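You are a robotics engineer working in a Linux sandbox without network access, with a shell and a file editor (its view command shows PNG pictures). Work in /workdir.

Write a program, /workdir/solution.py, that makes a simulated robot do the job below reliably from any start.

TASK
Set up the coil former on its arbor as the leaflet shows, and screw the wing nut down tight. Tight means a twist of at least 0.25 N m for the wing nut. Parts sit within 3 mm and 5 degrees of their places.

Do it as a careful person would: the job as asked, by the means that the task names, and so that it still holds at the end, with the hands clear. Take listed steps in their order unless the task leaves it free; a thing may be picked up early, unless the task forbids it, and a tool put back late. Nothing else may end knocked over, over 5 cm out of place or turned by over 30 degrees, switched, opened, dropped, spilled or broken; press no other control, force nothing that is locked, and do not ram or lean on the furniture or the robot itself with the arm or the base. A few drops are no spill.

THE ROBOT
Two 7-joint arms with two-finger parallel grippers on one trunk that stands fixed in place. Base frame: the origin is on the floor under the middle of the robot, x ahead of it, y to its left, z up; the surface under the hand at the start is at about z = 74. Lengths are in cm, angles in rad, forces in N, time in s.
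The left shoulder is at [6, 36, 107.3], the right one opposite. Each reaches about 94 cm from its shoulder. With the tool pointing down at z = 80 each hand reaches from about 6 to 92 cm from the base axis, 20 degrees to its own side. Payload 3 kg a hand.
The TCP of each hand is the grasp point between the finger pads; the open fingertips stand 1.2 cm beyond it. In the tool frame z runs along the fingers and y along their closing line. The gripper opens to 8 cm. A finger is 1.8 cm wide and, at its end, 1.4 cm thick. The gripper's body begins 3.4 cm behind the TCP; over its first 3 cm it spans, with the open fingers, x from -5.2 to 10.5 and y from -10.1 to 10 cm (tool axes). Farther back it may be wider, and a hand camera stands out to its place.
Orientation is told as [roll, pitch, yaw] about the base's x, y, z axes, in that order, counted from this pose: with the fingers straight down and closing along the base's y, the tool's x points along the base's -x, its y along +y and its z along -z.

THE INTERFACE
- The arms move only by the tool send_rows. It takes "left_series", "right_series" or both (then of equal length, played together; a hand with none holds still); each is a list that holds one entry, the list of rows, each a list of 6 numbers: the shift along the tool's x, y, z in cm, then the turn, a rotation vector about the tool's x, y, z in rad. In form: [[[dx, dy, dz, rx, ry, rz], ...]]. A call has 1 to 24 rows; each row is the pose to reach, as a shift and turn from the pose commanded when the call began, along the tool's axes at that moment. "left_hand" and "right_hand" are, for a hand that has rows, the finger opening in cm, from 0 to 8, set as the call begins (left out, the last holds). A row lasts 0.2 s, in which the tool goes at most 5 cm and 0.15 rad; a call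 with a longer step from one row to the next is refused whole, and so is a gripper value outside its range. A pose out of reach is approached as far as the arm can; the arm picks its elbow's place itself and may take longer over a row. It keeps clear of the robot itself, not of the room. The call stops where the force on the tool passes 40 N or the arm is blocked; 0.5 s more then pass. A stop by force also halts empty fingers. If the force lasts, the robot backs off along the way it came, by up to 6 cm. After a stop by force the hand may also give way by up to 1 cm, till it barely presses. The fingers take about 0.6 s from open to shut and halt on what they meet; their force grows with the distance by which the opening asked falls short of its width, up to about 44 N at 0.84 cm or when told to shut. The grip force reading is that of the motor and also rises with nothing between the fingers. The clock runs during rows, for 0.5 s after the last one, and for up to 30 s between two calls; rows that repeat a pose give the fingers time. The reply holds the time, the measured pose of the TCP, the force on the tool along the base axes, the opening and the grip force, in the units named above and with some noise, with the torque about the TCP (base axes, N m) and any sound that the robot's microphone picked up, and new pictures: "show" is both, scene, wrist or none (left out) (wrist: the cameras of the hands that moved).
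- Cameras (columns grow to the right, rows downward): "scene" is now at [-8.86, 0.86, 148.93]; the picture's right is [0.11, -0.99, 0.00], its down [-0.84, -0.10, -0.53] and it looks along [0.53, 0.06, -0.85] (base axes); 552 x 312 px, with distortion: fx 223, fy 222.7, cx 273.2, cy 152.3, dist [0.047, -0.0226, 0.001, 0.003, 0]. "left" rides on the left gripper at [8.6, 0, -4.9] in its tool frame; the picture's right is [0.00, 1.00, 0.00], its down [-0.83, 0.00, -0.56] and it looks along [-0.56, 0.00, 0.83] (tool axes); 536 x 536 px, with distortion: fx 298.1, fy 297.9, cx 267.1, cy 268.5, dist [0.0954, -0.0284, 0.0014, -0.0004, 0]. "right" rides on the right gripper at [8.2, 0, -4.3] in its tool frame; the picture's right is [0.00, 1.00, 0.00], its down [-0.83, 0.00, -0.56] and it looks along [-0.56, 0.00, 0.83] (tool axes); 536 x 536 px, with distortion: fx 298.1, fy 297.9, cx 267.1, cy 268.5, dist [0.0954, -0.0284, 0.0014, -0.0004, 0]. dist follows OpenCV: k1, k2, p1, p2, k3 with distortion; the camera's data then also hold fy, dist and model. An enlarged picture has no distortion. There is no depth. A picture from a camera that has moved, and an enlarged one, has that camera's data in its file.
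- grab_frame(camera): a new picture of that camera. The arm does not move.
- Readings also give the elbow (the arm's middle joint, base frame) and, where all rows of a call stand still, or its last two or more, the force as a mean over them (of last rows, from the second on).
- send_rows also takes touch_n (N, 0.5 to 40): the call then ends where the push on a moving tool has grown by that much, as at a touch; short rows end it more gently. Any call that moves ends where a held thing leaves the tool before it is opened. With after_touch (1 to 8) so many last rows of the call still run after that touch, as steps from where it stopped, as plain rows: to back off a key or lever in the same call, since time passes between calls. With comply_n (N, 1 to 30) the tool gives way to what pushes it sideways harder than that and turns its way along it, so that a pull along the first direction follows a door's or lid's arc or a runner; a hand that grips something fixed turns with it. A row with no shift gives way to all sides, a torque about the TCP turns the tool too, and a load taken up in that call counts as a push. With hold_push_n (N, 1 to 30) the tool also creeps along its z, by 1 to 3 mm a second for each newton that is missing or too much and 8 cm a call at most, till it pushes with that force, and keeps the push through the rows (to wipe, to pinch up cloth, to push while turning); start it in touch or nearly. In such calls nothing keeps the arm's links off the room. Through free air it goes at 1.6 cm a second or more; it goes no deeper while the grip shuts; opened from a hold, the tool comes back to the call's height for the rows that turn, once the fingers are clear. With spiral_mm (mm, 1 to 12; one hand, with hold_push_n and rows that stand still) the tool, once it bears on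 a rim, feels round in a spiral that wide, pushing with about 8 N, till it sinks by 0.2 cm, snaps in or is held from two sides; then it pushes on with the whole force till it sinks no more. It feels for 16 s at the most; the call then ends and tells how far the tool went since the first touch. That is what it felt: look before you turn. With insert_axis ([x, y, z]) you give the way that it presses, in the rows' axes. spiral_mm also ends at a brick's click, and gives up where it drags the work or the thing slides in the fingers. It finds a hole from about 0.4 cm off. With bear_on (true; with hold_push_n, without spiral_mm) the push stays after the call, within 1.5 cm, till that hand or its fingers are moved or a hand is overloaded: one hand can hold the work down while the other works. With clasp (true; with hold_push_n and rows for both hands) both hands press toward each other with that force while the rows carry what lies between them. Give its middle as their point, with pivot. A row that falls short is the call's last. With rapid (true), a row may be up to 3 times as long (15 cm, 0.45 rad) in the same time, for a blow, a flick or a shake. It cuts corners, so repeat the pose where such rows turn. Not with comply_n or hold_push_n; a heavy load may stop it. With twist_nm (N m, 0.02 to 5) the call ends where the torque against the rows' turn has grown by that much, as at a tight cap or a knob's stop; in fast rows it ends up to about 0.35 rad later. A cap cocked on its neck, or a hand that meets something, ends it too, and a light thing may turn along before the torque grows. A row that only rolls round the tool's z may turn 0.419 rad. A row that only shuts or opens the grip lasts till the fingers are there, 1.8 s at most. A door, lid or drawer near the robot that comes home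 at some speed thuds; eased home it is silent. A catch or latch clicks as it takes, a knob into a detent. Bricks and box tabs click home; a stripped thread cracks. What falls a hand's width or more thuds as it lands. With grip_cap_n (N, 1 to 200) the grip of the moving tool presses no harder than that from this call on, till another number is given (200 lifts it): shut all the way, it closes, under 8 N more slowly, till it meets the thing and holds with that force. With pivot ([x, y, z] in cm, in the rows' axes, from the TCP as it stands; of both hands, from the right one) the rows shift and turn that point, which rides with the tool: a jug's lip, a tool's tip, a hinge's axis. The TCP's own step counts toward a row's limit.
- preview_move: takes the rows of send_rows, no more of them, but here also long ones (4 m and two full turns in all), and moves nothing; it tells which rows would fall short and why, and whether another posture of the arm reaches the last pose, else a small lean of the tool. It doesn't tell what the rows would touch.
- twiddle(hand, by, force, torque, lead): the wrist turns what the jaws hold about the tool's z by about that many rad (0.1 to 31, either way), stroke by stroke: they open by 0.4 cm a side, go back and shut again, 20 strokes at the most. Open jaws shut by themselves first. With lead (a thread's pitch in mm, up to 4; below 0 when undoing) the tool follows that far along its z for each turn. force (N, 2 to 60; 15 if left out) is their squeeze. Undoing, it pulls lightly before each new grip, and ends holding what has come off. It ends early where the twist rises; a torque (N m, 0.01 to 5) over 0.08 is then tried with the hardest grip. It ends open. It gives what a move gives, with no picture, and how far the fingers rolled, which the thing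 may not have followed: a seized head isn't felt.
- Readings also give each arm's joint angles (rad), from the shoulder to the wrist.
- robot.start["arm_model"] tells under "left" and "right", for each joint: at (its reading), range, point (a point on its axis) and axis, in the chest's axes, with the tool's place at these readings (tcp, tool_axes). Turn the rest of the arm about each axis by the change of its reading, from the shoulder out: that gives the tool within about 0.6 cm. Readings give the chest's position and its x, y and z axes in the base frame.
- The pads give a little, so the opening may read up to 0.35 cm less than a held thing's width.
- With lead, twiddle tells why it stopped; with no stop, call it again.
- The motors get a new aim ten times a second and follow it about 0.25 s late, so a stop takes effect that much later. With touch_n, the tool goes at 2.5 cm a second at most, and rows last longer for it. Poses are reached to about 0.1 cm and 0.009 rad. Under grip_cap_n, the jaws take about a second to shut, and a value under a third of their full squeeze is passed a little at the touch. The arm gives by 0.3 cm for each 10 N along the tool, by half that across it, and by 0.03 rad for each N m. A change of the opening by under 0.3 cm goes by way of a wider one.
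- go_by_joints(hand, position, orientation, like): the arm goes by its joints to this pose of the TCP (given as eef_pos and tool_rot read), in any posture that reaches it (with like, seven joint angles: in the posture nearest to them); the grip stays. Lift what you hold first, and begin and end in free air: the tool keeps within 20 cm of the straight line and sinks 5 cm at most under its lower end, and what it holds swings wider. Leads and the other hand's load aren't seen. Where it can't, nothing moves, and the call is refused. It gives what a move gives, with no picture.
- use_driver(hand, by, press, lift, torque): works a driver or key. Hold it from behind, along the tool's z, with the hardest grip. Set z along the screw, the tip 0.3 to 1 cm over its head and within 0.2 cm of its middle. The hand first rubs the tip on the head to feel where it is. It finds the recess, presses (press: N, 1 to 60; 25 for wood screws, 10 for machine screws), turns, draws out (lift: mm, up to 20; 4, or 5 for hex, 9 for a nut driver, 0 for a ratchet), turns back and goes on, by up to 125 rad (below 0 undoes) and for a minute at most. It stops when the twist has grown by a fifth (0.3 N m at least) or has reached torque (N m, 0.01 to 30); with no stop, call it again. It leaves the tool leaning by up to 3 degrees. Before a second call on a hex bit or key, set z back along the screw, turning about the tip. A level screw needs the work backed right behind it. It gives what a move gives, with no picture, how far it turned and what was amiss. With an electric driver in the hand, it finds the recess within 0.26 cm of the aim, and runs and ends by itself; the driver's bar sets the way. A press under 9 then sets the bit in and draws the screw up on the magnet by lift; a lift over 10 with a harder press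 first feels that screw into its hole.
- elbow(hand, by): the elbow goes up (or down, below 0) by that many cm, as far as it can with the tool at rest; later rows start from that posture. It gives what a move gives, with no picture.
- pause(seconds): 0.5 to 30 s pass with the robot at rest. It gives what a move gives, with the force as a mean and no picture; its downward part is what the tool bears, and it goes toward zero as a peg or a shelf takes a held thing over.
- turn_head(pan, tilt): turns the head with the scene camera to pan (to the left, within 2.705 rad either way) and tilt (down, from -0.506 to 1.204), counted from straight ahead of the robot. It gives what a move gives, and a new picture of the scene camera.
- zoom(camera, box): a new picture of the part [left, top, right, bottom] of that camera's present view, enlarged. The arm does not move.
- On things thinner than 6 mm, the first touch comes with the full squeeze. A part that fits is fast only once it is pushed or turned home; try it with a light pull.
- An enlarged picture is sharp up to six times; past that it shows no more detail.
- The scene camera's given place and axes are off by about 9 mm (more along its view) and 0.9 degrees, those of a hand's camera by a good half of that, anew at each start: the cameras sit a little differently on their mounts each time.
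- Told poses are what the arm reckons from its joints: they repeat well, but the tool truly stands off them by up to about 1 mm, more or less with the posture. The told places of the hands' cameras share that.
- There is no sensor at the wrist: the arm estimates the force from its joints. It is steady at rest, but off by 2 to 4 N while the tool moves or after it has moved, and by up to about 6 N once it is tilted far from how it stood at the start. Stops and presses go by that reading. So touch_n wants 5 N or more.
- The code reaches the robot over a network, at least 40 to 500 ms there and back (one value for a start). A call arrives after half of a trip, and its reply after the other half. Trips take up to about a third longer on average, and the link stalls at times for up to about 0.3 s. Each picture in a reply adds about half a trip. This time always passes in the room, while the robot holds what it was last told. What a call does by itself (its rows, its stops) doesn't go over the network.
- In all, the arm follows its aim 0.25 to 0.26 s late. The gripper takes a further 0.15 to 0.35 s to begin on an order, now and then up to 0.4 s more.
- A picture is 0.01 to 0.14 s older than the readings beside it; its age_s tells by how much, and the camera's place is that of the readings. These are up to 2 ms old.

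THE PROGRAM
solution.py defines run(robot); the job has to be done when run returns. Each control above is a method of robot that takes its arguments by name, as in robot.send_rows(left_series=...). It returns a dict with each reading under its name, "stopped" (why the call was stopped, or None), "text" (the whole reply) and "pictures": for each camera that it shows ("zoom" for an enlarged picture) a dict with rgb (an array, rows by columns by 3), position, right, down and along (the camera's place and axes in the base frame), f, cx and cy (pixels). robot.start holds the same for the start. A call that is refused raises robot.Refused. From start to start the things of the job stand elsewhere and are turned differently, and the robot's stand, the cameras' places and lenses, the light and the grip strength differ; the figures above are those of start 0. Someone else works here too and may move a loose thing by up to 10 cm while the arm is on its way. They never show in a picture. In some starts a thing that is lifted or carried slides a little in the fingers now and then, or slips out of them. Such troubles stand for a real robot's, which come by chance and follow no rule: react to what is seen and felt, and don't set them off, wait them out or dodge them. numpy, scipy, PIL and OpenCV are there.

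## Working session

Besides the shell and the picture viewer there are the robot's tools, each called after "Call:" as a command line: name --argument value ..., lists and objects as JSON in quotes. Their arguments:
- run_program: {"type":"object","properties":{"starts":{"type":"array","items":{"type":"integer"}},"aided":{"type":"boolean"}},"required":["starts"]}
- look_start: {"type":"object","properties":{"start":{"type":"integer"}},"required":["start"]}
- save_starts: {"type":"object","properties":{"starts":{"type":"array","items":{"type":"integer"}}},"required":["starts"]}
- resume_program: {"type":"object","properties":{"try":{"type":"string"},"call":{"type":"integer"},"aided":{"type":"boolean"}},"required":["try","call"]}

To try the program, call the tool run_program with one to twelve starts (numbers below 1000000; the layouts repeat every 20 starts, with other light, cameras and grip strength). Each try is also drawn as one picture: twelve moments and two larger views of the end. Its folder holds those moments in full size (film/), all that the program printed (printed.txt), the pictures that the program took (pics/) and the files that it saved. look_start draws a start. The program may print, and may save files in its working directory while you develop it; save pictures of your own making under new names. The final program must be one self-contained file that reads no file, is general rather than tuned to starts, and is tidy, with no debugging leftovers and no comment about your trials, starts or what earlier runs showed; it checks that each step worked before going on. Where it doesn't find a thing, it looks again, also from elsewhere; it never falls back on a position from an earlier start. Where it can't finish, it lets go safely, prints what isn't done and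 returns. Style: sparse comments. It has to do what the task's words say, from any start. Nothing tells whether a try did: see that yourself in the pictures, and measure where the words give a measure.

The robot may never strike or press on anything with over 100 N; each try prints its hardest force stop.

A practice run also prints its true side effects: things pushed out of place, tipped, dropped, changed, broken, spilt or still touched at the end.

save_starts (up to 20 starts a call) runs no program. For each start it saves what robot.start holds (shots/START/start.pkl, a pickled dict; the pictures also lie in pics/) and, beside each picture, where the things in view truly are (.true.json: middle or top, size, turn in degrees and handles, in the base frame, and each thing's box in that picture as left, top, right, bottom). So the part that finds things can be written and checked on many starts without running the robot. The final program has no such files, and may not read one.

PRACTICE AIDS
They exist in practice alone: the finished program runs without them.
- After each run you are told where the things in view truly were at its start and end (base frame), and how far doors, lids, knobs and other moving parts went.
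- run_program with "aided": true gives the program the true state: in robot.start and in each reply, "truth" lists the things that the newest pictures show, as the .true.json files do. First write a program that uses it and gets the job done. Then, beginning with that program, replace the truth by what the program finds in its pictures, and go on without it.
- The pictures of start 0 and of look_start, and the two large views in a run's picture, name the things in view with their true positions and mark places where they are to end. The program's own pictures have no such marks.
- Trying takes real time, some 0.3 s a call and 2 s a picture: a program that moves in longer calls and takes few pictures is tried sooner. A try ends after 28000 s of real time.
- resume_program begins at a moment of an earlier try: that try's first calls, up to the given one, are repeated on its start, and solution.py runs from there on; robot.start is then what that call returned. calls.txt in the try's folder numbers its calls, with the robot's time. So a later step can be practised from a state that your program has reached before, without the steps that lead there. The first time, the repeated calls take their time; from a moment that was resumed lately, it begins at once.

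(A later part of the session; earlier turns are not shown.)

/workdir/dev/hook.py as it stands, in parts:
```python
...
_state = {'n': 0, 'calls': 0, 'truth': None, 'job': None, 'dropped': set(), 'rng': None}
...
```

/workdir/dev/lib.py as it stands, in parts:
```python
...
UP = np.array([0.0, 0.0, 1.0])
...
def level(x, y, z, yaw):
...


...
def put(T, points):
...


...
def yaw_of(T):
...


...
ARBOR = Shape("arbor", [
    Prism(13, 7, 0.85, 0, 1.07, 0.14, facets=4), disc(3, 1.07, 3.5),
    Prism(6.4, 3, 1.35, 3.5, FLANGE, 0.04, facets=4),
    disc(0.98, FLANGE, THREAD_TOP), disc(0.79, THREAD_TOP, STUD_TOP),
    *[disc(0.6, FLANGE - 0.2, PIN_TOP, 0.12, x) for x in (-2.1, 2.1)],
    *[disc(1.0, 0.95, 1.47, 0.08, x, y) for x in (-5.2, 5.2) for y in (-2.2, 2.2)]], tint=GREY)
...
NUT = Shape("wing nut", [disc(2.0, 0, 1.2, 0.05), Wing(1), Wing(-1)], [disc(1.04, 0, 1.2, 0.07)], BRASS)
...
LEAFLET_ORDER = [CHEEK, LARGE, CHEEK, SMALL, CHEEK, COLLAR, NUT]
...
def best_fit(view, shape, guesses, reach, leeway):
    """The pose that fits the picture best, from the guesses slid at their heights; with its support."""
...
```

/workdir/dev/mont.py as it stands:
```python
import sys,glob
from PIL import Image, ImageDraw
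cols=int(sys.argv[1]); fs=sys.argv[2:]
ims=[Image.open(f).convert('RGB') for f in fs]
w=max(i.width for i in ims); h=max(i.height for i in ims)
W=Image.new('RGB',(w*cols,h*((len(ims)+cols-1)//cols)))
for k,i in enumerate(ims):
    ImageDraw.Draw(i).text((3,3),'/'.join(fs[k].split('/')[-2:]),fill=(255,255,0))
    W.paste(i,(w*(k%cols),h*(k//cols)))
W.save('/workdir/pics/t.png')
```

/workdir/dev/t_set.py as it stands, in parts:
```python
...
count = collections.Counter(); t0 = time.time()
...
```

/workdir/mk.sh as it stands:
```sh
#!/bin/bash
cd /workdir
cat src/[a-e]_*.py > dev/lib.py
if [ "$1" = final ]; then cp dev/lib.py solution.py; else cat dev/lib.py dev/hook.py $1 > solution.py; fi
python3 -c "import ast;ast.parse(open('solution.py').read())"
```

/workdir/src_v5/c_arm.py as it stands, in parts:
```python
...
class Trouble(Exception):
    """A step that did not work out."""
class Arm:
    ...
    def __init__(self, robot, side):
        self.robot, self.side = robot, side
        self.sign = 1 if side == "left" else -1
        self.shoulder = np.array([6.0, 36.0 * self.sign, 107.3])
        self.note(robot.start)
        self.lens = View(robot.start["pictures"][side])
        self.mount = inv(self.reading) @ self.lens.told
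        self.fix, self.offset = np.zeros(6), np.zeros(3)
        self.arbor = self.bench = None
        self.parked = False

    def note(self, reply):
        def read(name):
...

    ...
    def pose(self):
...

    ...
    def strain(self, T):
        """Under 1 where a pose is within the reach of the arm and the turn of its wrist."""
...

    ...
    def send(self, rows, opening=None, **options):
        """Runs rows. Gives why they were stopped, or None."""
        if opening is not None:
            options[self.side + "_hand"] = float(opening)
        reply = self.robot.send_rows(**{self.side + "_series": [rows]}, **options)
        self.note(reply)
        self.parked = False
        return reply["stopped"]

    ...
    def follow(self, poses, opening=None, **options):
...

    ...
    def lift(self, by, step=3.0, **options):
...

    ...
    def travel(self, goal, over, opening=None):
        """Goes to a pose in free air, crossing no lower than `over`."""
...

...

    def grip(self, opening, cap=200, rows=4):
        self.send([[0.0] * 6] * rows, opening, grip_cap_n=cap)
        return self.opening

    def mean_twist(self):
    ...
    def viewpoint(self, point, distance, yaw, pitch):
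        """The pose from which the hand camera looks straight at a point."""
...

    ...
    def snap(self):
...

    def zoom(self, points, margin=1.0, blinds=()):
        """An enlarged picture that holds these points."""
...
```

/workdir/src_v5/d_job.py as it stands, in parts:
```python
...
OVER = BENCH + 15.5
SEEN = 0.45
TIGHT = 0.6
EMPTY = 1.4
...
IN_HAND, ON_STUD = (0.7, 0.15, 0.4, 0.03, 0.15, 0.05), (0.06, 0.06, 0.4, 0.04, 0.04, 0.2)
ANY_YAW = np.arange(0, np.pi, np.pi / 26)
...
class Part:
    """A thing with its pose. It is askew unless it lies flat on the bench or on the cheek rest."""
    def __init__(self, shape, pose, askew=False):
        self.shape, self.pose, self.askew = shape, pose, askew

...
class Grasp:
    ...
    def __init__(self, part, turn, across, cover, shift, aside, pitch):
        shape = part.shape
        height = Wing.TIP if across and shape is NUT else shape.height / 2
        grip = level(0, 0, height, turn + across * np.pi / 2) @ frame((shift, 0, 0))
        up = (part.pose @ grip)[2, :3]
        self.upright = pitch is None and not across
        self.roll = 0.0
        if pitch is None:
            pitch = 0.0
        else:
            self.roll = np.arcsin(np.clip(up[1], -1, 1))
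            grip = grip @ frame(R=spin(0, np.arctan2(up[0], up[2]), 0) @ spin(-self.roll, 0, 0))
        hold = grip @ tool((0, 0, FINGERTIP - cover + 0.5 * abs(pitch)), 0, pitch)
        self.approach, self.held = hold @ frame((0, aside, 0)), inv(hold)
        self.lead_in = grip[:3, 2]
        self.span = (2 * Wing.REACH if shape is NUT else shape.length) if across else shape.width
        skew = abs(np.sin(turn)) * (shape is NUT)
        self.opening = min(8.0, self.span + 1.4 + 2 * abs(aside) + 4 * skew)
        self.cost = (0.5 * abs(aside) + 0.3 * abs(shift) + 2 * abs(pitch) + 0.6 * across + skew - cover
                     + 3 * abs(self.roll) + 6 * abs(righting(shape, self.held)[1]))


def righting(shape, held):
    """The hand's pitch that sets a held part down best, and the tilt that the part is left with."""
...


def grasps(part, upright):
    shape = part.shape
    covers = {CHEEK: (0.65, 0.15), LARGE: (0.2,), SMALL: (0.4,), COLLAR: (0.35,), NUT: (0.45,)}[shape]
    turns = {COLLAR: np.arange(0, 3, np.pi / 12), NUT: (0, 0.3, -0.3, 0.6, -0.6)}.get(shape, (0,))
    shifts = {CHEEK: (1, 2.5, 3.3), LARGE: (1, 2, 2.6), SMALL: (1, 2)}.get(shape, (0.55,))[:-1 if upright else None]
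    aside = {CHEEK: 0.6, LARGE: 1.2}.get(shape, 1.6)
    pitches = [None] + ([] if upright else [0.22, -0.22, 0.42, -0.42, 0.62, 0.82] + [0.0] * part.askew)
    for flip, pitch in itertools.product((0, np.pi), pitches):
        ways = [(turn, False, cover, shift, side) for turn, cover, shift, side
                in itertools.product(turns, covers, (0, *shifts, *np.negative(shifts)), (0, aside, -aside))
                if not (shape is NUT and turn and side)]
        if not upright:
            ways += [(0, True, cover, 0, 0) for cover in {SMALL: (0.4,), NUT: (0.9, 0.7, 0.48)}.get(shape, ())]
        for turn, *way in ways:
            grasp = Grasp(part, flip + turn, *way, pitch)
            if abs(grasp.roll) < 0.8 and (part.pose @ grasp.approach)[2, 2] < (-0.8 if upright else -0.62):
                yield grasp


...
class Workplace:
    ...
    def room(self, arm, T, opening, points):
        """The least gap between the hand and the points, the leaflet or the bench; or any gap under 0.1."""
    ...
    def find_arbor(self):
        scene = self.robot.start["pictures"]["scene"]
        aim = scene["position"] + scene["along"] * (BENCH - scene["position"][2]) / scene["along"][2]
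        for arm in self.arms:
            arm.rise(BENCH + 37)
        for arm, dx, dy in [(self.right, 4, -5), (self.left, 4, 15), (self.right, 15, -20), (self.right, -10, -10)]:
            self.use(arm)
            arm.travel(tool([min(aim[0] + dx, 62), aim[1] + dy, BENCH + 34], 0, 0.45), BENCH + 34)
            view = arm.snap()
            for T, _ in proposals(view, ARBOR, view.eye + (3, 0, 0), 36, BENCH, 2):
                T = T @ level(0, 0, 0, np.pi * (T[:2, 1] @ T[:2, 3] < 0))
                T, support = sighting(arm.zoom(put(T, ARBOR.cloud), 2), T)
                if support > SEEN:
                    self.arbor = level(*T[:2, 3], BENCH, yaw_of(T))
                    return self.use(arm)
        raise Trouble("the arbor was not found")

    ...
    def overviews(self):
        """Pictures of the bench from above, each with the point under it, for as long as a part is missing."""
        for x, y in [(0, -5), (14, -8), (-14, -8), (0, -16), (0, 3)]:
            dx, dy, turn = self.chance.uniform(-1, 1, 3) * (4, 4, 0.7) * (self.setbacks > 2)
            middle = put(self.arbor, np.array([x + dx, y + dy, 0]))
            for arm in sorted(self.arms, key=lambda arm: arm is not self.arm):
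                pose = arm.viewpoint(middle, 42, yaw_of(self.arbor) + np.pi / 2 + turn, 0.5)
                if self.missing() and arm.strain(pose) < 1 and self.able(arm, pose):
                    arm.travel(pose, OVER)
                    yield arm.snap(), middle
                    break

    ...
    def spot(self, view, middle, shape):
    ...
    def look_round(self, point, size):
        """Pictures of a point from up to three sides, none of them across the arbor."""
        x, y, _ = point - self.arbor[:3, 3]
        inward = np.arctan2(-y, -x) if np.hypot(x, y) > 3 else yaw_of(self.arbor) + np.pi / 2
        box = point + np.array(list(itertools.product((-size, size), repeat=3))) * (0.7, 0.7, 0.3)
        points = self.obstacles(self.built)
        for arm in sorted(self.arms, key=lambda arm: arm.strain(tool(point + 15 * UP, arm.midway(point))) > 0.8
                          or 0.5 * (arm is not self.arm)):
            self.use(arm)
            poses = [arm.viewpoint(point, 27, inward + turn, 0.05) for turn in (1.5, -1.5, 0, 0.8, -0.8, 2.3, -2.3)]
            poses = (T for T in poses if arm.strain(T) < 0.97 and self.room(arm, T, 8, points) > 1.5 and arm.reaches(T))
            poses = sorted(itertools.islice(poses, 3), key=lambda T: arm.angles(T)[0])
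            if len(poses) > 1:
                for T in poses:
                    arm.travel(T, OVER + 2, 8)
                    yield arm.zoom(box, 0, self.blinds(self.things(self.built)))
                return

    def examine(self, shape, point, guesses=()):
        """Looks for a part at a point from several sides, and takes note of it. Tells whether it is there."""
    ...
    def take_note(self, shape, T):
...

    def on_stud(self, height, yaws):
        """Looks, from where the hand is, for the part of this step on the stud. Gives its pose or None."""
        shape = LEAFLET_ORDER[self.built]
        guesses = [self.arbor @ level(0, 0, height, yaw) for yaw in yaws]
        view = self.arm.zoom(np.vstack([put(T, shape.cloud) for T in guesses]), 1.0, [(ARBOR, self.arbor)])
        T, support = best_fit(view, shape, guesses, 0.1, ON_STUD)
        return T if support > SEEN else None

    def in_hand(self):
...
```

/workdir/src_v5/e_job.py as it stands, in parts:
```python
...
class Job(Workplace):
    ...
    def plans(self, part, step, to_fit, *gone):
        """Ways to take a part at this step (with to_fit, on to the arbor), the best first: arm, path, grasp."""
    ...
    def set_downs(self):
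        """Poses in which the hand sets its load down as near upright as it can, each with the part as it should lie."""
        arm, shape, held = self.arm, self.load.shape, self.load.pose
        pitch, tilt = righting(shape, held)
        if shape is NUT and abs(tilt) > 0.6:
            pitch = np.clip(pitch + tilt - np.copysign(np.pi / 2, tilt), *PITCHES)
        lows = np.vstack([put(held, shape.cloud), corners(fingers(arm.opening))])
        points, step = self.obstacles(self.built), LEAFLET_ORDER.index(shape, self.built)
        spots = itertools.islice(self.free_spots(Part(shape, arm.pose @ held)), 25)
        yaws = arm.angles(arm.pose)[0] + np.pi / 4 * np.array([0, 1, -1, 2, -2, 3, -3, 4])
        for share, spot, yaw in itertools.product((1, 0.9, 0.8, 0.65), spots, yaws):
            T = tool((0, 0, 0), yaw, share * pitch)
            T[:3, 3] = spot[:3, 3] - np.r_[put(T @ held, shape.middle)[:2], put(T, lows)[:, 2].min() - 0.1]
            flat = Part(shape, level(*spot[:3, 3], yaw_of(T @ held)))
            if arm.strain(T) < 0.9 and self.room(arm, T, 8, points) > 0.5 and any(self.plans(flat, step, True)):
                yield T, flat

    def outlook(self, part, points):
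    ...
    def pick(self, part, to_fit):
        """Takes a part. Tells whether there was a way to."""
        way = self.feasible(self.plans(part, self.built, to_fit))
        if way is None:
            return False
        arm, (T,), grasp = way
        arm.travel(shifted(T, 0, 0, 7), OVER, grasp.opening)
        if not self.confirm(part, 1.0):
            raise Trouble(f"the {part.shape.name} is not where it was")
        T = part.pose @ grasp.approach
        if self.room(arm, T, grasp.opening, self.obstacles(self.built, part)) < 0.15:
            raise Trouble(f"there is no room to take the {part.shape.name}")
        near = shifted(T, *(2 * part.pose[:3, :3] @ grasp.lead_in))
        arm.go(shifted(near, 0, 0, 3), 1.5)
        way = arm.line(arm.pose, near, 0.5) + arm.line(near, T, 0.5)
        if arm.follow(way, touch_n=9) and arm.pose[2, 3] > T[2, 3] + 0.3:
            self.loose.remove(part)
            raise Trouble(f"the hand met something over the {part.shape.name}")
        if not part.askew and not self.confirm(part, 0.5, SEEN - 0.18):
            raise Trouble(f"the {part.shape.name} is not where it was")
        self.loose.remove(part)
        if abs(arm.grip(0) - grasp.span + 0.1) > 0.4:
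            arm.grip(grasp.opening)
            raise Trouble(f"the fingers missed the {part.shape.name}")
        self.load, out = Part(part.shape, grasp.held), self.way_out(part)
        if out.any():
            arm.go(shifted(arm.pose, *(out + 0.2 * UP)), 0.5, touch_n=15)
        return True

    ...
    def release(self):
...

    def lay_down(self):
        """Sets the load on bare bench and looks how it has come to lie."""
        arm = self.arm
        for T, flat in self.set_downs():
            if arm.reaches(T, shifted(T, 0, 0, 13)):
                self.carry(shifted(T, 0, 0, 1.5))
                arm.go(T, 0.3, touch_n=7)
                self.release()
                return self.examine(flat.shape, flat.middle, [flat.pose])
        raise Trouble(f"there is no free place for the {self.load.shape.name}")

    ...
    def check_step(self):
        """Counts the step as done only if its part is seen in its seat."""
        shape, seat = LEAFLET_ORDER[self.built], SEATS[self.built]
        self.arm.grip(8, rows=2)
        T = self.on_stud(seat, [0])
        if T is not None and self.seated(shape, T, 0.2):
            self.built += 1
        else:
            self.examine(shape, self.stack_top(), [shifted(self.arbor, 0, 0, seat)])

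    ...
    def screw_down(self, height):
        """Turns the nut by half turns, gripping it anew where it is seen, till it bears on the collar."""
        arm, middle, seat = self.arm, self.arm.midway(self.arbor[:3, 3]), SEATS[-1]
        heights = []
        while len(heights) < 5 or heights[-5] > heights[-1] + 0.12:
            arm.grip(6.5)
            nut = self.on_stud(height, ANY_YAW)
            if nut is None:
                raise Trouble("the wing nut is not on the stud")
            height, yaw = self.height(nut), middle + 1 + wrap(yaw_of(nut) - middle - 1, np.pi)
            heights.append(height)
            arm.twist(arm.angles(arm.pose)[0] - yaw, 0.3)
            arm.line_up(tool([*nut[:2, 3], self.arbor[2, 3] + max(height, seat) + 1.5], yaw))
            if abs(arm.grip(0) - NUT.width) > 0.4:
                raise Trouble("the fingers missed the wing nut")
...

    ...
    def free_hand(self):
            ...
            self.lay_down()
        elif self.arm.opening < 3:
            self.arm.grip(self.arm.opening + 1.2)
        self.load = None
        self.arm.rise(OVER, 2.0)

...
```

```bash
cd /workdir; cat dev/tr.py | head -30; ls runs | tail -14; python3 dev/tr.py runs/027_start32 459 466; python3 dev/tr.py runs/027_start36 206 213; python3 dev/tr.py runs/027_start36 290 310
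```

```text
#!/usr/bin/env python3
"""tr.py RUNDIR [from_call to_call] : compact trace"""
import sys,re
L=open(sys.argv[1]+'/trace.txt').read().split('\n')
if len(sys.argv)>2:
    a,b=int(sys.argv[2]),int(sys.argv[3]); n=0; out=[]
    for l in L:
        m=re.match(r'  #(\d+)',l)
        if m: n=int(m.group(1))
        if a<=n<=b:
            l=l.replace('the commanded pose','').replace("'",'').replace('right_hand','h').replace('left_hand','h').replace('grip_cap_n: 200, ','').replace('stopped in ','').replace('; is now the measured one','').replace('the force on the tool changed by as much as was asked','touch')
            out.append(re.sub(r'  +',' ',l)[:190])
    print('\n'.join(out[:int(sys.argv[4]) if len(sys.argv)>4 else 60]))
else:
    n=0; print('==',sys.argv[1])
    for l in L:
        m=re.match(r'  #(\d+)',l)
        if m: n=int(m.group(1))
        if 'STOP' in l and 'twist' not in l and 'as much as' not in l or 'heard' in l or 'UNWIND' in l:
            print(re.sub(r'\{.*\}|t[\d.]+ |\[[^\]]*\] F.*STOP stopped in|; the commanded.*|\(\w+ hand\)','',l)[:130])
        elif re.match(r'Trouble|nudge|lay_down|Not|Done|cpu|Traceback|  preview|EXAMINE|TESTDROP|The wing',l) and 'slipped out' not in l: print(f'#{n}',re.sub(r'  +',' ',l).replace('EXAMINE ','').replace('_examine','')[:170])
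026_start8
026_start9
027_start12
027_start14
027_start16
027_start19
027_start32
027_start33
027_start34
027_start35
027_start36
027_start37
027_start38
027_start39
 #460 t825.2 r n3 -> [ 21.54 -19.41 6.32] [-0.002, 0.007, 1.384] F[-0.4, -0.7, -0.5] Mz 0.09 w3.44 g0.0 q3 0.2 
 #461 t828.5 r n12 {touch_n: 9} -> [ 21.57 -19.47 1.23] [0.0, -0.001, 1.384] F[-0.9, -1.6, 2.9] Mz 0.25 w3.44 g0.6 q3 0.0 
 f114_confirm_wing sup 0.74 [ 21.26 -19.43 0. ] yaw 2.95 tilt 0.00 moved [0.17 0. 0. ] err [ 0.05 0.37 -0.06] yaw 1.5 tt 0
 #463 t830.5 r n4 {h: 0.0} -> [ 21.61 -19.48 1.24] [0.004, 0.002, 1.384] F[0.5, 0.3, -0.1] Mz -0.04 w3.11 g0.1 q3 0.0 STOP row 1 (right hand): the force on the tool passed its limit at 40 N 
 #464 t832.2 r n4 {h: 3.4} -> [ 21.58 -19.48 1.24] [0.002, 0.0, 1.384] F[0.8, -0.5, -0.2] Mz 0.05 w3.41 g0.1 q3 0.0 
Trouble: the fingers missed the wing nut.
get_bearings (built 6 wall 1663)
 #465 t834.9 r n9 -> [ 21.54 -19.54 15.39] [0.002, 0.0, 1.384] F[0.4, -0.6, -1.3] Mz 0.17 w3.41 g0.0 q3 0.3 
search (built 6 wall 1666)
 #206 t326.9 r n15 {h: 5.199999999999999} -> [ 3.39 -9.97 15.52] [0.002, 0.005, 0.105] F[-0.4, 1.1, 1.4] Mz 0.09 w5.19 g0.1 q3 -0.7 
 #207 t328.4 r n4 -> [ 3.42 -10.01 8.19] [0.001, -0.003, 0.105] F[-0.6, 1.6, 1.9] Mz 0.0 w5.19 g0.1 q3 -0.5 
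 f053_confirm_collar sup 0.87 [ 3.47 -10.05 0. ] yaw -0.16 tilt 0.00 moved [-0.03 0.04 0. ] err [ 0.01 -0.04 -0.06] yaw -23.0 tt 0
 #209 t330.1 r n3 -> [ 3.4 -9.97 6.3 ] [0.001, -0.003, 0.107] F[0.2, 0.1, 1.8] Mz 0.07 w5.19 g0.0 q3 -0.5 
 #210 t333.3 r n12 {touch_n: 9} -> [ 3.48 -9.96 1.33] [-0.003, -0.002, 0.099] F[-0.2, 2.1, -0.3] Mz 0.03 w5.19 g0.1 q3 -0.4 STOP row 12 (right hand): the force on the tool passed its limit a
 f054_confirm_collar sup 0.78 [ 3.49 -10.03 0. ] yaw -0.16 tilt 0.00 moved [0.01 0.03 0. ] err [ 0.03 -0.06 -0.06] yaw -23.0 tt 0
 #212 t335.6 r n4 {h: 0.0} -> [ 3.47 -9.97 1.34] [-0.003, -0.002, 0.099] F[0.2, 2.1, 0.0] Mz 0.07 w3.74 g33.4 q3 -0.4 
slip_on (built 5 wall 790)
 #213 t338.7 r n12 -> [-0.14 0.15 13.49] [-0.003, -0.002, 0.099] F[0.1, 1.2, -0.1] Mz 0.1 w3.74 g34.0 q3 -0.6 
 f055_in_hand_collar sup 0.93 [-0.05 0.01 12.24] yaw -0.16 tilt 0.00 moved [ 0.02 -0.01 0. ] err [-0.12 -0.05 0.07] yaw -23.3 tt 0
 #291 t487.3 r n11 -> [-0.17 0.04 11.86] [0.005, -0.007, 3.028] F[-0.3, 0.9, -0.2] Mz 0.04 w6.47 g0.0 q3 0.2 
 #292 t488.4 r n2 -> [-0.04 0.05 11.83] [0.005, -0.007, 3.02] F[-1.1, 1.8, 0.7] Mz -0.07 w6.47 g0.1 q3 0.2 
 #293 t490.3 r n4 {h: 0.0} -> [-0.09 0.06 11.84] [0.004, -0.007, 3.02] F[-0.6, 4.0, 0.1] Mz 0.02 w1.91 g34.4 q3 0.2 
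 #294 t494.6 r n13 {twist_nm: 0.3} -> [-0.12 0.05 11.81] [0.002, 0.0, 0.494] F[0.7, 3.7, 0.5] Mz 0.14 w1.88 g34.3 q3 -0.3 STOP row 12 (right hand): the torque grew by the amount asked; is no
 #295 t497.5 r n11 -> [-0.11 0.04 11.84] [0.0, -0.002, 1.991] F[1.5, -0.2, 0.3] Mz 0.27 w1.88 g33.7 q3 -0.0 
 #296 t499.8 r n4 {h: 6.5} -> [-0.12 0.04 11.84] [0.0, -0.002, 1.991] F[0.9, 1.6, 0.5] Mz 0.1 w6.53 g0.0 q3 -0.0 
 f069_on_stud_wing sup 0.59 [ 0.11 0.02 10.36] yaw 1.67 tilt 0.01 moved [ 0.02 -0.11 -0.02] err [-0.01 -0.2 0.09] yaw 71.8 tt 0
 #298 t502.4 r n5 -> [-0.13 0.01 11.86] [-0.005, 0.003, -3.038] F[0.1, 0.9, 0.1] Mz 0.06 w6.53 g0.0 q3 0.2 
 #299 t503.5 r n2 -> [ 0.02 0.14 11.85] [-0.005, 0.003, -3.038] F[-1.0, 1.5, 0.4] Mz 0.08 w6.53 g0.1 q3 0.2 
 #300 t505.5 r n4 {h: 0.0} -> [-0.08 0.1 11.83] [-0.005, 0.003, -3.038] F[0.8, 4.4, 0.3] Mz 0.02 w4.67 g33.9 q3 0.2 
Trouble: the fingers missed the wing nut.
get_bearings (built 6 wall 1112)
 #301 t506.7 r n3 -> [ 0.14 0.12 14. ] [-0.005, 0.003, -3.038] F[0.0, -0.7, 0.4] Mz 0.23 w0.0 g26.5 q3 0.2 STOP row 3 (right hand): the held thing left the tool; is now the measured one 
search (built 6 wall 1114)
 preview right hand would fall short: row 3 (row 3: joint 2, 7 at its end (1 is at the shoulder); short by 1.4 cm and 1.152 rad; another posture of the arm reaches the last pose)
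 #303 t509.5 r n9 -> [ 0.03 0.07 36.9 ] [-0.003, 0.003, -3.038] F[0.7, 0.8, 0.1] Mz 0.07 w0.0 g26.7 q3 0.3 
 #304 t514.8 r n23 -> [ 42.96 -13.89 37.85] [-0.002, -0.002, 0.387] F[-0.7, 1.0, 0.2] Mz 0.08 w0.0 g26.2 q3 0.1 
 #305 t516.4 r n4 -> [ 48.84 -15.75 37.99] [0.002, 0.005, -0.002] F[0.3, 1.1, 0.9] Mz -0.02 w0.0 g26.2 q3 0.0 
 #307 t520.4 l n15 -> [-0.82 -3.29 32.3 ] [0.0, 0.501, -0.002] F[-0.6, -1.7, 2.8] Mz -0.06 w8.0 g0.0 q3 -0.2 
 f070_strays_wing [array([-0.1, -0.3]), array([0.4, 3.5]), array([ 0., -0.])]
```

```bash
cd /workdir; ls runs/027_start36 | head -5; ls runs/027_start36/f06[6-9]*; python3 dev/mont.py 2 runs/027_start36/f068* runs/027_start36/f069*; cat dev/hook.py | sed -n 1,200p
```

```text
calls.txt
f001_find_arbor_arbor.jpg
f002_calibrate_arbor.jpg
f003_calibrate_arbor.jpg
f004_calibrate_arbor.jpg
runs/027_start36/f066_on_stud_wing.jpg
runs/027_start36/f067_on_stud_wing.jpg
runs/027_start36/f068_on_stud_wing.jpg
runs/027_start36/f069_on_stud_wing.jpg


# ---- dev hooks
import pickle as _pk, time as _tm, traceback as _tb, sys as _sys
np.set_printoptions(precision=3, suppress=True, linewidth=220)
cv2.setNumThreads(1)
_out = open('trace.txt', 'w', buffering=1)
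_print = print
_DROP, _SALT, _MAXCALLS, _MAXWALL = 0.0, 0, 1100, 3000
_t0 = _tm.time()


def print(*a, **k):
    _print(*a, file=_out, **k)
    if _sys._getframe(1).f_code.co_name in ('run', 'build', 'tighten'):
        _print(*a, **k)


_N = {'former cheek': 'cheek', 'large former block': 'large block', 'small former block': 'small block', 'clamp collar': 'collar', 'wing nut': 'wing nut'}
_state = {'n': 0, 'calls': 0, 'truth': None, 'job': None, 'dropped': set(), 'rng': None}


def _overlay(view, shape, T):
    im = view.picture['rgb'][..., ::-1].copy()
    P, _, _ = view.edges(shape, T)
    if len(P):
        for u in view.project(put(T, P)):
            cv2.circle(im, (int(round(u[0] * 16)), int(round(u[1] * 16))), 10, (255, 255, 0), -1, cv2.LINE_AA, 4)
    return im


def _rel(T):
    job = _state['job']
    if job is None or job.arbor is None:
        return f'{T[:3, 3]} yaw {yaw_of(T):.3f}'
    Q = inv(job.arbor) @ T
    return f'{np.round(Q[:3, 3], 2)} yaw {yaw_of(Q):.2f} tilt {tilt_of(Q):.2f}'


def _err(shape, S):
    near = [t for t in (_state['truth'] or []) if _N.get(t['name']) == shape.name]
    if not near:
        return ''
    c = put(S, np.array([0, 0, 1.2 if shape is NUT else shape.height / 2]))
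    t = min(near, key=lambda t: np.linalg.norm(c - t['centre']))
    return f" err {np.round(c - t['centre'], 2)} yaw {np.degrees(wrap(yaw_of(S) - np.radians(t['yaw']), np.pi)):.1f} tt {t['tilt']}"


def _note(view, shape, T, S, support):
    _state['n'] += 1
    who = _sys._getframe(2)
    while who.f_code.co_name in ('<genexpr>', '<listcomp>', '<lambda>'):
        who = who.f_back
    name = f"f{_state['n']:03d}_{who.f_code.co_name}_{shape.name.split()[0]}"
    cv2.imwrite(name + '.jpg', _overlay(view, shape, S))
    print(f"    {name} sup {support:.2f} {_rel(S)} moved {np.round((inv(T) @ S)[:3, 3], 2)}{_err(shape, S)}")


_best_fit, _sighting, _hunt, _fit = best_fit, sighting, hunt, fit


def best_fit(view, shape, guesses, *a):
    S, support = _best_fit(view, shape, guesses, *a)
    _note(view, shape, guesses[len(guesses) // 2], S, support)
    return S, support


def sighting(view, T):
    S, support = _sighting(view, T)
    _note(view, ARBOR, T, S, support)
    return S, support


def hunt(views, shape, near, chance):
    _state['views'], _state['fits'], _state['near'] = views, [], near
    return _hunt(views, shape, near, chance)


def fit(views, shape, T, *a):
    r = _fit(views, shape, T, *a)
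    if len(views) > 1:
        _state['fits'].append(r)
    return r


def _dump(v):
    return dict(picture=v.picture, pose=v.pose, bench=v.bench, blinds=[(b.name, B, None if b.tint else float(b.solids[0].middle[1] - 0.7) * 2) for b, B in v.blinds])


_examine = Workplace.examine


def _examine2(self, shape, point, guesses=()):
    _state['views'], _state['fits'] = None, []
    built = self.built
    ok = _examine(self, shape, point, guesses)
    if _state['views']:
        _state['n'] += 1
        name = f"f{_state['n']:03d}_examine_{shape.name.split()[0]}"
        S, support = max(_state['fits'], key=lambda e: e[1], default=(np.eye(4), 0))
        cv2.imwrite(name + '.jpg', np.hstack([_overlay(v, shape, S) for v in _state['views']]))
        print(f"EXAMINE {name} {ok} sup {[round(f[1], 2) for f in _state['fits']]} {_rel(S)}{_err(shape, S)}")
        _pk.dump(dict(views=[_dump(v) for v in _state['views']], shape=shape.name, near=_state['near'], S=S, ok=ok, built=built, arbor=self.arbor, foot=self.foot,
                      truth=_state['truth'], loose=[(p.shape.name, p.pose, p.askew) for p in self.loose], rests=[p.pose for p in self.rests]), open(name + '.pkl', 'wb'))
    return ok


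Workplace.examine = _examine2
_strays = Workplace.strays


def _strays2(self, view, middle, shape):
    _state['n'] += 1
    name = f"f{_state['n']:03d}_strays_{shape.name.split()[0]}"
    u = unexplained(view, shape)
    cv2.imwrite(name + '.jpg', np.hstack([view.picture['rgb'][..., ::-1], np.uint8(255 * np.dstack([u, u, np.maximum(u, 0.3 * (1 - self.stage))]))]))
    r = list(_strays(self, view, middle, shape))
    print('  ', name, [np.round(put(inv(self.arbor), p)[:2], 1) for p in r])
    return r


Workplace.strays = _strays2
_calibrate = calibrate


def calibrate(views, sightings, arbor):
    r = _calibrate(views, sightings, arbor)
    print('  calibrated', r[0][:3, 3], f'{yaw_of(r[0]):.4f}', r[1], f'{r[2]:.2f}')
    return r


_follow = Arm.follow


def _follow2(self, poses, opening=None, **options):
    job = _state['job']
    if _DROP and _sys._getframe(1).f_code.co_name == 'carry' and _sys._getframe(2).f_code.co_name == 'bring_over' and job.built not in _state['dropped']:
        _state['dropped'].add(job.built)
        if _state['rng'].random() < _DROP:
            far = np.array([apart(T, poses[-1]) for T in poses])
            ks = np.flatnonzero((far < 11) & (far > 0.5))
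            k = max(1, int(_state['rng'].choice(ks)) - 2) if len(ks) and _state['rng'].random() < 0.6 else len(poses) - 1
            if k == len(poses) - 1:
                poses = poses[:-1] + [shifted(poses[-1], *_state['rng'].normal(0, 0.3, 2), 0) @ frame(R=spin(0, _state['rng'].uniform(-0.1, 0.1), 0))] * 2
                k += 1
            if _follow(self, poses[:k]) is None:
                _follow(self, poses[k:k + 3], min(8, self.opening + 1.5))
                print('TESTDROP', job.load.shape.name, _rel(self.pose))
                self.grip(0)
            return 'dropped'
    return _follow(self, poses, opening, **options)


Arm.follow = _follow2


class _Robot:
    def __init__(self, robot):
        self._r = robot
        self.start, self.Refused = robot.start, robot.Refused

    def __getattr__(self, name):
        def call(**k):
            _state['calls'] += 1
            if _state['calls'] > _MAXCALLS or _tm.time() - _t0 > _MAXWALL:
                print('Not finished: dev guard')
                raise SystemExit
            r = getattr(self._r, name)(**k)
            if r.get('truth') and r.get('pictures'):
                _state['truth'] = r['truth']
            if name in ('send_rows', 'twiddle', 'pause', 'go_by_joints'):
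                job = _state['job']
                side = 'left' if 'left_series' in k or k.get('hand') == 'left' else job.arm.side if name == 'pause' else 'right'
                o = {a: b for a, b in k.items() if not a.endswith('series')}
                T = tool(r[side + '_eef_pos'], *r[side + '_tool_rot'][::-1])
                p = put(inv(job.arbor), T[:3, 3]) if job and job.arbor is not None else T[:3, 3]
                print(f"  #{_state['calls']} t{r['time']} {side[0]} n{len(k.get(side + '_series', [[]])[0])} {o or ''} -> {np.round(p, 2)} {r[side + '_tool_rot']} F{r[side + '_wrist_force']} Mz {r[side + '_ft_torque'][2]} w{r[side + '_grip_width']} g{r[side + '_gripper_force']} q3 {r[side + '_joint angles'][2]:.1f}" + (' UNWIND' if name == 'go_by_joints' else ''),
                      ('STOP ' + str(r['stopped'])) if r['stopped'] else '', [l for l in r['text'].split('\n') if 'sound' in l.lower() or 'heard' in l.lower()] or '')
            if name == 'preview_move' and 'fall short' in r['text']:
                print('  preview', r['text'][:200].replace('\n', ' '))
            return r
        return call


def _trace(cls, name):
    f = getattr(cls, name)

    def g(self, *a, **k):
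        _state['job'] = self
        print(name, *[getattr(x, 'side', None) or getattr(x, 'name', None) or getattr(getattr(x, 'shape', None), 'name', '') for x in a], f'(built {self.built} wall {_tm.time() - _t0:.0f})')
        return f(self, *a, **k)
    setattr(cls, name, g)


for _n in ('get_bearings', 'take_stock', 'search', 'pick', 'lay_down', 'nudge', 'relocate', 'slip_on', 'check_step', 'start_nut', 'screw_down', 'tighten', 'withdraw'):
    _trace(Job, _n)

_run = run
```

View /workdir/pics/t.png

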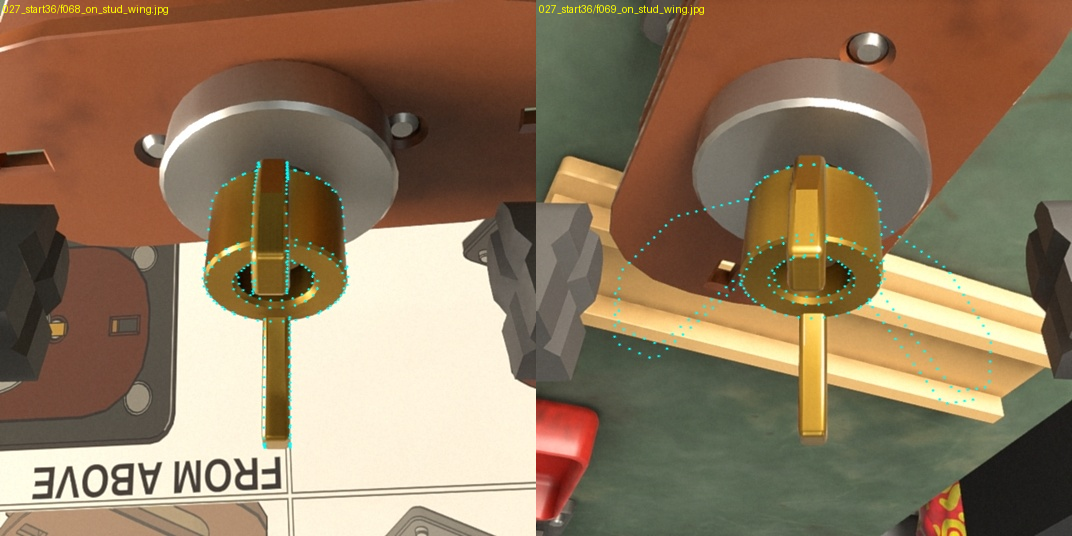

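```bash
cd /workdir; python3 - <<'EOF'
import re
def sub(path, a, b):
    s = open(path).read()
    assert s.count(a) == 1, (path, a, s.count(a))
    open(path, 'w').write(s.replace(a, b))

# arm
sub('src/c_arm.py', '''        self.parked = False

    def note''', '''        self.parked = self.shut = False

    def note''')
sub('src/c_arm.py', '''            options[self.side + "_hand"] = float(opening)
''', '''            options[self.side + "_hand"], self.shut = float(opening), opening == 0
''')
sub('src/c_arm.py', '''    def grip(self, opening, cap=200, rows=4):
        self.send([[0.0] * 6] * rows, opening, grip_cap_n=cap)
        return self.opening
''', '''    def grip(self, opening, rows=4):
        """Sets the fingers, a little farther back if their tips scrape. Gives the opening that they came to."""
        if self.send([[0.0] * 6] * rows, opening):
            self.send([[0.0, 0.0, -0.1, 0.0, 0.0, 0.0]] * rows, opening)
        return self.opening
''')

# grasps
sub('src/d_job.py', 'COLLAR: (0.35,), NUT: (0.45,)}', 'COLLAR: (0.25,), NUT: (0.35,)}')
sub('src/d_job.py', '''            if abs(grasp.roll) < 0.8 and (part.pose @ grasp.approach)[2, 2] < (-0.8 if upright else -0.62):
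''', '''            steep = (part.pose @ grasp.approach)[2, 2] < (-0.8 if upright else -0.62)
            if steep and abs(grasp.roll) < (0.45 if shape is NUT else 0.8):
''')
sub('src/d_job.py', '''                    arm.travel(pose, OVER)
                    yield arm.snap(), middle
''', '''                    with contextlib.suppress(Trouble):
                        arm.travel(pose, OVER)
                    yield arm.snap(), middle
''')
sub('src/d_job.py', '''            poses = [arm.viewpoint(point, 27, inward + turn, 0.05) for turn in (1.5, -1.5, 0, 0.8, -0.8, 2.3, -2.3)]
''', '''            turns = (1.5, -1.5, 0, 0.8, -0.8, 2.3, -2.3, 2.8, -2.8)
            poses = [arm.viewpoint(point, 27, inward + turn, 0.05) for turn in turns]
''')
sub('src/d_job.py', '''                    arm.travel(T, OVER + 2, 8)
                    yield''', '''                    with contextlib.suppress(Trouble):
                        arm.travel(T, OVER + 2, 8)
                    yield''')
sub('src/d_job.py', '''        if support > SEEN:
            self.take_note(shape, T)
        return support > SEEN
''', '''        if support > SURE:
            self.take_note(shape, T)
        return support > SURE
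''')
sub('src/d_job.py', 'SEEN = 0.45\n', 'SEEN, SURE = 0.45, 0.55\n')
sub('src/d_job.py', '''    def on_stud(self, height, yaws):
        """Looks, from where the hand is, for the part of this step on the stud. Gives its pose or None."""
        shape = LEAFLET_ORDER[self.built]
        guesses = [self.arbor @ level(0, 0, height, yaw) for yaw in yaws]
        view = self.arm.zoom(np.vstack([put(T, shape.cloud) for T in guesses]), 1.0, [(ARBOR, self.arbor)])
        T, support = best_fit(view, shape, guesses, 0.1, ON_STUD)
        return T if support > SEEN else None
''', '''    def on_stud(self, height, yaw, others=()):
        """Looks, from where the hand is, for the part of this step on the stud. Gives its pose or None."""
        shape = LEAFLET_ORDER[self.built]
        guesses = [level(*self.arbor[:3, 3] + height * UP, turn) for turn in (yaw, *others)]
        view = self.arm.zoom(np.vstack([put(T, shape.cloud) for T in guesses]), 1.0, [(ARBOR, self.arbor)])
        found = [best_fit(view, shape, some, 0.1, ON_STUD) for some in (guesses[:1], guesses[1:]) if some]
        T, support = max(found, key=lambda entry: entry[1])
        return T if support > SEEN else None
''')
sub('src/e_job.py', 'T = self.on_stud(seat, [0])', 'T = self.on_stud(seat, yaw_of(self.arbor))')
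sub('src/e_job.py', 'nut = self.on_stud(height, ANY_YAW)', 'nut = self.on_stud(height, yaw_of(arm.pose), ANY_YAW)')
sub('src/e_job.py', '''        elif self.arm.opening < 3:
            self.arm.grip(self.arm.opening + 1.2)
''', '''        elif self.arm.shut:
            self.release()
''')
sub('src/e_job.py', '''        if arm.follow(way, touch_n=9) and arm.pose[2, 3] > T[2, 3] + 0.3:
            self.loose.remove(part)
            raise Trouble(f"the hand met something over the {part.shape.name}")
''', '''        if arm.follow(way, touch_n=9):
            if arm.pose[2, 3] > T[2, 3] + 0.3:
                self.loose.remove(part)
                raise Trouble(f"the hand met something over the {part.shape.name}")
            arm.lift(0.1)
''')
sub('src/e_job.py', '''        if shape is NUT and abs(tilt) > 0.6:
            pitch''', '''        on_side = shape is NUT and abs(tilt) > 0.6
        if on_side:
            pitch''')
sub('src/e_job.py', '''            flat = Part(shape, level(*spot[:3, 3], yaw_of(T @ held)))
            if arm.strain(T) < 0.9 and self.room(arm, T, 8, points) > 0.5 and any(self.plans(flat, step, True)):
                yield T, flat
''', '''            laid = Part(shape, T @ held if on_side else level(*spot[:3, 3], yaw_of(T @ held)), on_side)
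            if arm.strain(T) < 0.9 and self.room(arm, T, 8, points) > 0.5:
                if any(abs(grasp.tilt) < 0.5 for _, _, grasp in itertools.islice(self.plans(laid, step, not on_side), 1)):
                    yield T, laid
''')
sub('src/e_job.py', '''        for T, flat in self.set_downs():''', '''        for T, laid in self.set_downs():''')
sub('src/e_job.py', '''self.examine(flat.shape, flat.middle, [flat.pose])''', '''self.examine(laid.shape, laid.middle, [laid.pose])''')
sub('src/d_job.py', '''        self.cost = (0.5 * abs(aside) + 0.3 * abs(shift) + 2 * abs(pitch) + 0.6 * across + skew - cover
                     + 3 * abs(self.roll) + 6 * abs(righting(shape, self.held)[1]))
''', '''        self.tilt = righting(shape, self.held)[1]
        self.cost = (0.5 * abs(aside) + 0.3 * abs(shift) + 2 * abs(pitch) + 0.6 * across + skew - cover
                     + 3 * abs(self.roll) + 6 * abs(self.tilt))
''')
EOF
./mk.sh dev/drop.py; cat dev/drop.py; cat dev/t_set.py; cat dev/k.sh
```

```text
_DROP = 0.45
_MAXCALLS, _MAXWALL = 1500, 4500
import sys; sys.path.insert(0, 'dev')
from t_cover import *
count = collections.Counter(); t0 = time.time()
for k, s, job, shape, T in cases(int(sys.argv[1]), int(sys.argv[2])):
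    if len(sys.argv) > 3 and shape is not NUT: continue
    part = place(job, shape, T)
    if part is None or any(job.plans(part, job.built, True)): continue
    pl = next(job.plans(part, job.built, False), None)
    if pl is None: continue
    arm, (H,), g = pl
    job.arm = arm; arm.reading = H; arm.opening = g.span; job.load = Part(shape, g.held)
    t = time.time(); r = next(job.set_downs(), None)
    if r is None: count[shape.name, 'none'] += 1; print(k, shape.name, show(job, part), 'NONE', righting(shape, g.held))
    else:
        Q = r[0] @ g.held
        tl = tilt_of(Q) if shape is NUT else min(tilt_of(Q), np.pi - tilt_of(Q))
        count[shape.name, round(float(tl) * 5) / 5] += 1
        if time.time() - t > 3: print('slow', time.time() - t)
print(sorted(count.items(), key=str), time.time() - t0)
#!/bin/bash
# key events, short
for r in "$@"; do python3 dev/tr.py $r | grep -v preview | sed 's/sup \[\([0-9.]*\)[^]]*\]/\1/; s/ err.*//; s/(the readings.*//; s/ wall [0-9]*)/)/' | cut -c1-125 | uniq | head -${N:-50}; done
```

```bash
cd /workdir; timeout 550 python3 dev/t_set.py 1 0 nut 2>&1 | tail -20
```

```text
Traceback (most recent call last):
  File "/workdir/dev/t_set.py", line 12, in <module>
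    t = time.time(); r = next(job.set_downs(), None)
                         ~~~~^^^^^^^^^^^^^^^^^^^^^^^
  File "/workdir/dev/lib.py", line 1265, in set_downs
    if any(abs(grasp.tilt) < 0.5 for _, _, grasp in itertools.islice(self.plans(laid, step, not on_side), 1)):
       ~~~^^^^^^^^^^^^^^^^^^^^^^^^^^^^^^^^^^^^^^^^^^^^^^^^^^^^^^^^^^^^^^^^^^^^^^^^^^^^^^^^^^^^^^^^^^^^^^^^^^^
  File "/workdir/dev/lib.py", line 1265, in <genexpr>
    if any(abs(grasp.tilt) < 0.5 for _, _, grasp in itertools.islice(self.plans(laid, step, not on_side), 1)):
                                                    ~~~~~~~~~~~~~~~~^^^^^^^^^^^^^^^^^^^^^^^^^^^^^^^^^^^^^^^^
  File "/workdir/dev/lib.py", line 1222, in plans
    for k, (arm, grasp) in enumerate(itertools.product(self.arms, grasps(part, to_fit))):
                                     ~~~~~~~~~~~~~~~~~^^^^^^^^^^^^^^^^^^^^^^^^^^^^^^^^^
  File "/workdir/dev/lib.py", line 905, in grasps
    pitches = [None] + ([] if upright else [0.22, -0.22, 0.42, -0.42, 0.62, 0.82] + [0.0] * part.askew)
                                                                                    ~~~~~~^~~~~~~~~~~~
TypeError: can't multiply sequence by non-int of type 'numpy.bool'
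```

```bash
cd /workdir; sed -i 's/self.shape, self.pose, self.askew = shape, pose, askew/self.shape, self.pose, self.askew = shape, pose, bool(askew)/' src/d_job.py; ./mk.sh dev/drop.py; timeout 550 python3 dev/t_set.py 1 0 nut 2>&1 | tail -20
```

```text
547 wing nut (4.9,-8.8,1.2 yaw 0.1 ex 0.00 ey 0.82 down) NONE (np.float64(-0.45), np.float64(-1.9507060026791032))
2006 wing nut (-0.4,-9.3,1.2 yaw 0.0 ex 0.00 ey 0.82 down) NONE (np.float64(-0.45), np.float64(-1.9507060026791117))
2125 wing nut (8.2,-4.1,1.2 yaw 1.2 ex 0.00 ey 0.82 down) NONE (np.float64(0.9), np.float64(1.9007060015735848))
2234 wing nut (-4.7,-6.8,1.2 yaw -0.5 ex 0.00 ey 0.82 down) NONE (np.float64(-0.45), np.float64(-2.150706002679103))
[(('wing nut', 'none'), 4), (('wing nut', 0.0), 38), (('wing nut', 0.2), 1), (('wing nut', 0.4), 21), (('wing nut', 0.6), 1), (('wing nut', 1.6), 65), (('wing nut', 1.8), 2)] 83.66668033599854
```

```bash
cd /workdir; python3 - <<'EOF'
def sub(path, a, b):
    s = open(path).read()
    assert s.count(a) == 1, (path, a, s.count(a))
    open(path, 'w').write(s.replace(a, b))
sub('src/e_job.py', '''                if any(abs(grasp.tilt) < 0.5 for _, _, grasp in itertools.islice(self.plans(laid, step, not on_side), 1)):
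                    yield T, laid
''', '''                best = itertools.islice(self.plans(laid, step, not on_side), 1)
                if any(abs(grasp.tilt) < max(0.5, abs(tilt) - 1.15) for _, _, grasp in best):
                    yield T, laid
''')
EOF
./mk.sh dev/drop.py; timeout 550 python3 dev/t_set.py 1 0 nut 2>&1 | tail -20; grep -n "TESTDROP\|^pick\|^start_nut" runs/027_start34/trace.txt | head -20;  grep -n "TESTDROP" runs/027_start35/trace.txt
```

```text
[(('wing nut', 0.0), 38), (('wing nut', 0.2), 1), (('wing nut', 0.4), 21), (('wing nut', 0.6), 1), (('wing nut', 1.6), 65), (('wing nut', 1.8), 2), (('wing nut', 2.0), 3), (('wing nut', 2.2), 1)] 28.178842306137085
41:pick collar  (built 0 wall 176)
59:pick cheek  (built 0 wall 268)
78:pick large block  (built 1 wall 341)
96:pick cheek  (built 2 wall 406)
114:pick small block  (built 3 wall 471)
125:TESTDROP small block [ 9.25 -2.17 11.45] yaw -0.77 tilt 3.14
143:pick small block  (built 3 wall 552)
161:pick small block  (built 3 wall 635)
181:pick cheek  (built 4 wall 725)
194:TESTDROP cheek [-0.01 -0.06 13.1 ] yaw -0.00 tilt 3.09
211:pick collar  (built 5 wall 826)
229:pick wing nut  (built 6 wall 899)
237:start_nut (built 6 wall 917)
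240:TESTDROP wing nut [ 6.45  3.73 13.55] yaw 0.60 tilt 3.14
257:pick wing nut  (built 6 wall 961)
276:pick wing nut  (built 6 wall 1016)
299:pick wing nut  (built 6 wall 1071)
318:pick wing nut  (built 6 wall 1132)
338:pick wing nut  (built 6 wall 1197)
358:pick wing nut  (built 6 wall 1289)
98:TESTDROP large block [ 9.43 -2.37 14.05] yaw -2.66 tilt 3.14
188:TESTDROP cheek [-0.5  -0.21 13.04] yaw 0.01 tilt 3.06
253:TESTDROP wing nut [ 1.54 -1.87 14.1 ] yaw 0.50 tilt 3.14
```

```bash
cd /workdir; sed -n 200,260p dev/hook.py; ls dev
```

```text
def run(robot):
    _state['rng'] = np.random.default_rng([_SALT, int(abs(robot.start['pictures']['scene']['rgb'][::7, ::7].astype(int).sum()))])
    try:
        _run(_Robot(robot))
    except SystemExit:
        pass
    finally:
        _print('cpu', _tm.process_time(), 'wall', _tm.time() - _t0, file=_out)
arbors.pkl
base.py
drop.py
drops0.pkl
drops1.pkl
drops2.pkl
fix006.npy
hook.py
k.sh
lib.py
meas.py
meas2.py
meas3.py
meas4.py
mont.py
poses006.pkl
sim.py
t_askew.py
t_cal.py
t_cal2.py
t_clear.py
t_cover.py
t_det.py
t_hunt0.py
t_loop.py
t_map.py
t_nut.py
t_plan.py
t_plan2.py
t_set.py
t_shape.py
tr.py
tri.py
v0.py
x1.py
x2.py
x3.py
x_common.py
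x_drag.py
x_drag2.py
```

```bash
cd /workdir; python3 - <<'EOF'
s = open('dev/hook.py').read()
s = s.replace("_DROP, _SALT, _MAXCALLS, _MAXWALL = 0.0, 0, 1100, 3000", "_DROP, _SALT, _MAXCALLS, _MAXWALL, _ONLY = 0.0, 0, 1100, 3000, range(7)")
s = s.replace("and job.built not in _state['dropped']:", "and job.built not in _state['dropped'] and job.built in _ONLY:")
open('dev/hook.py', 'w').write(s)
EOF
cat > dev/dropnut.py <<'EOF'
_DROP, _ONLY = 1.0, [6]
_MAXCALLS, _MAXWALL = 1200, 3000
EOF
./mk.sh dev/dropnut.py; rm -rf src_v6; cp -r src src_v6
```

```text
(no output)
```

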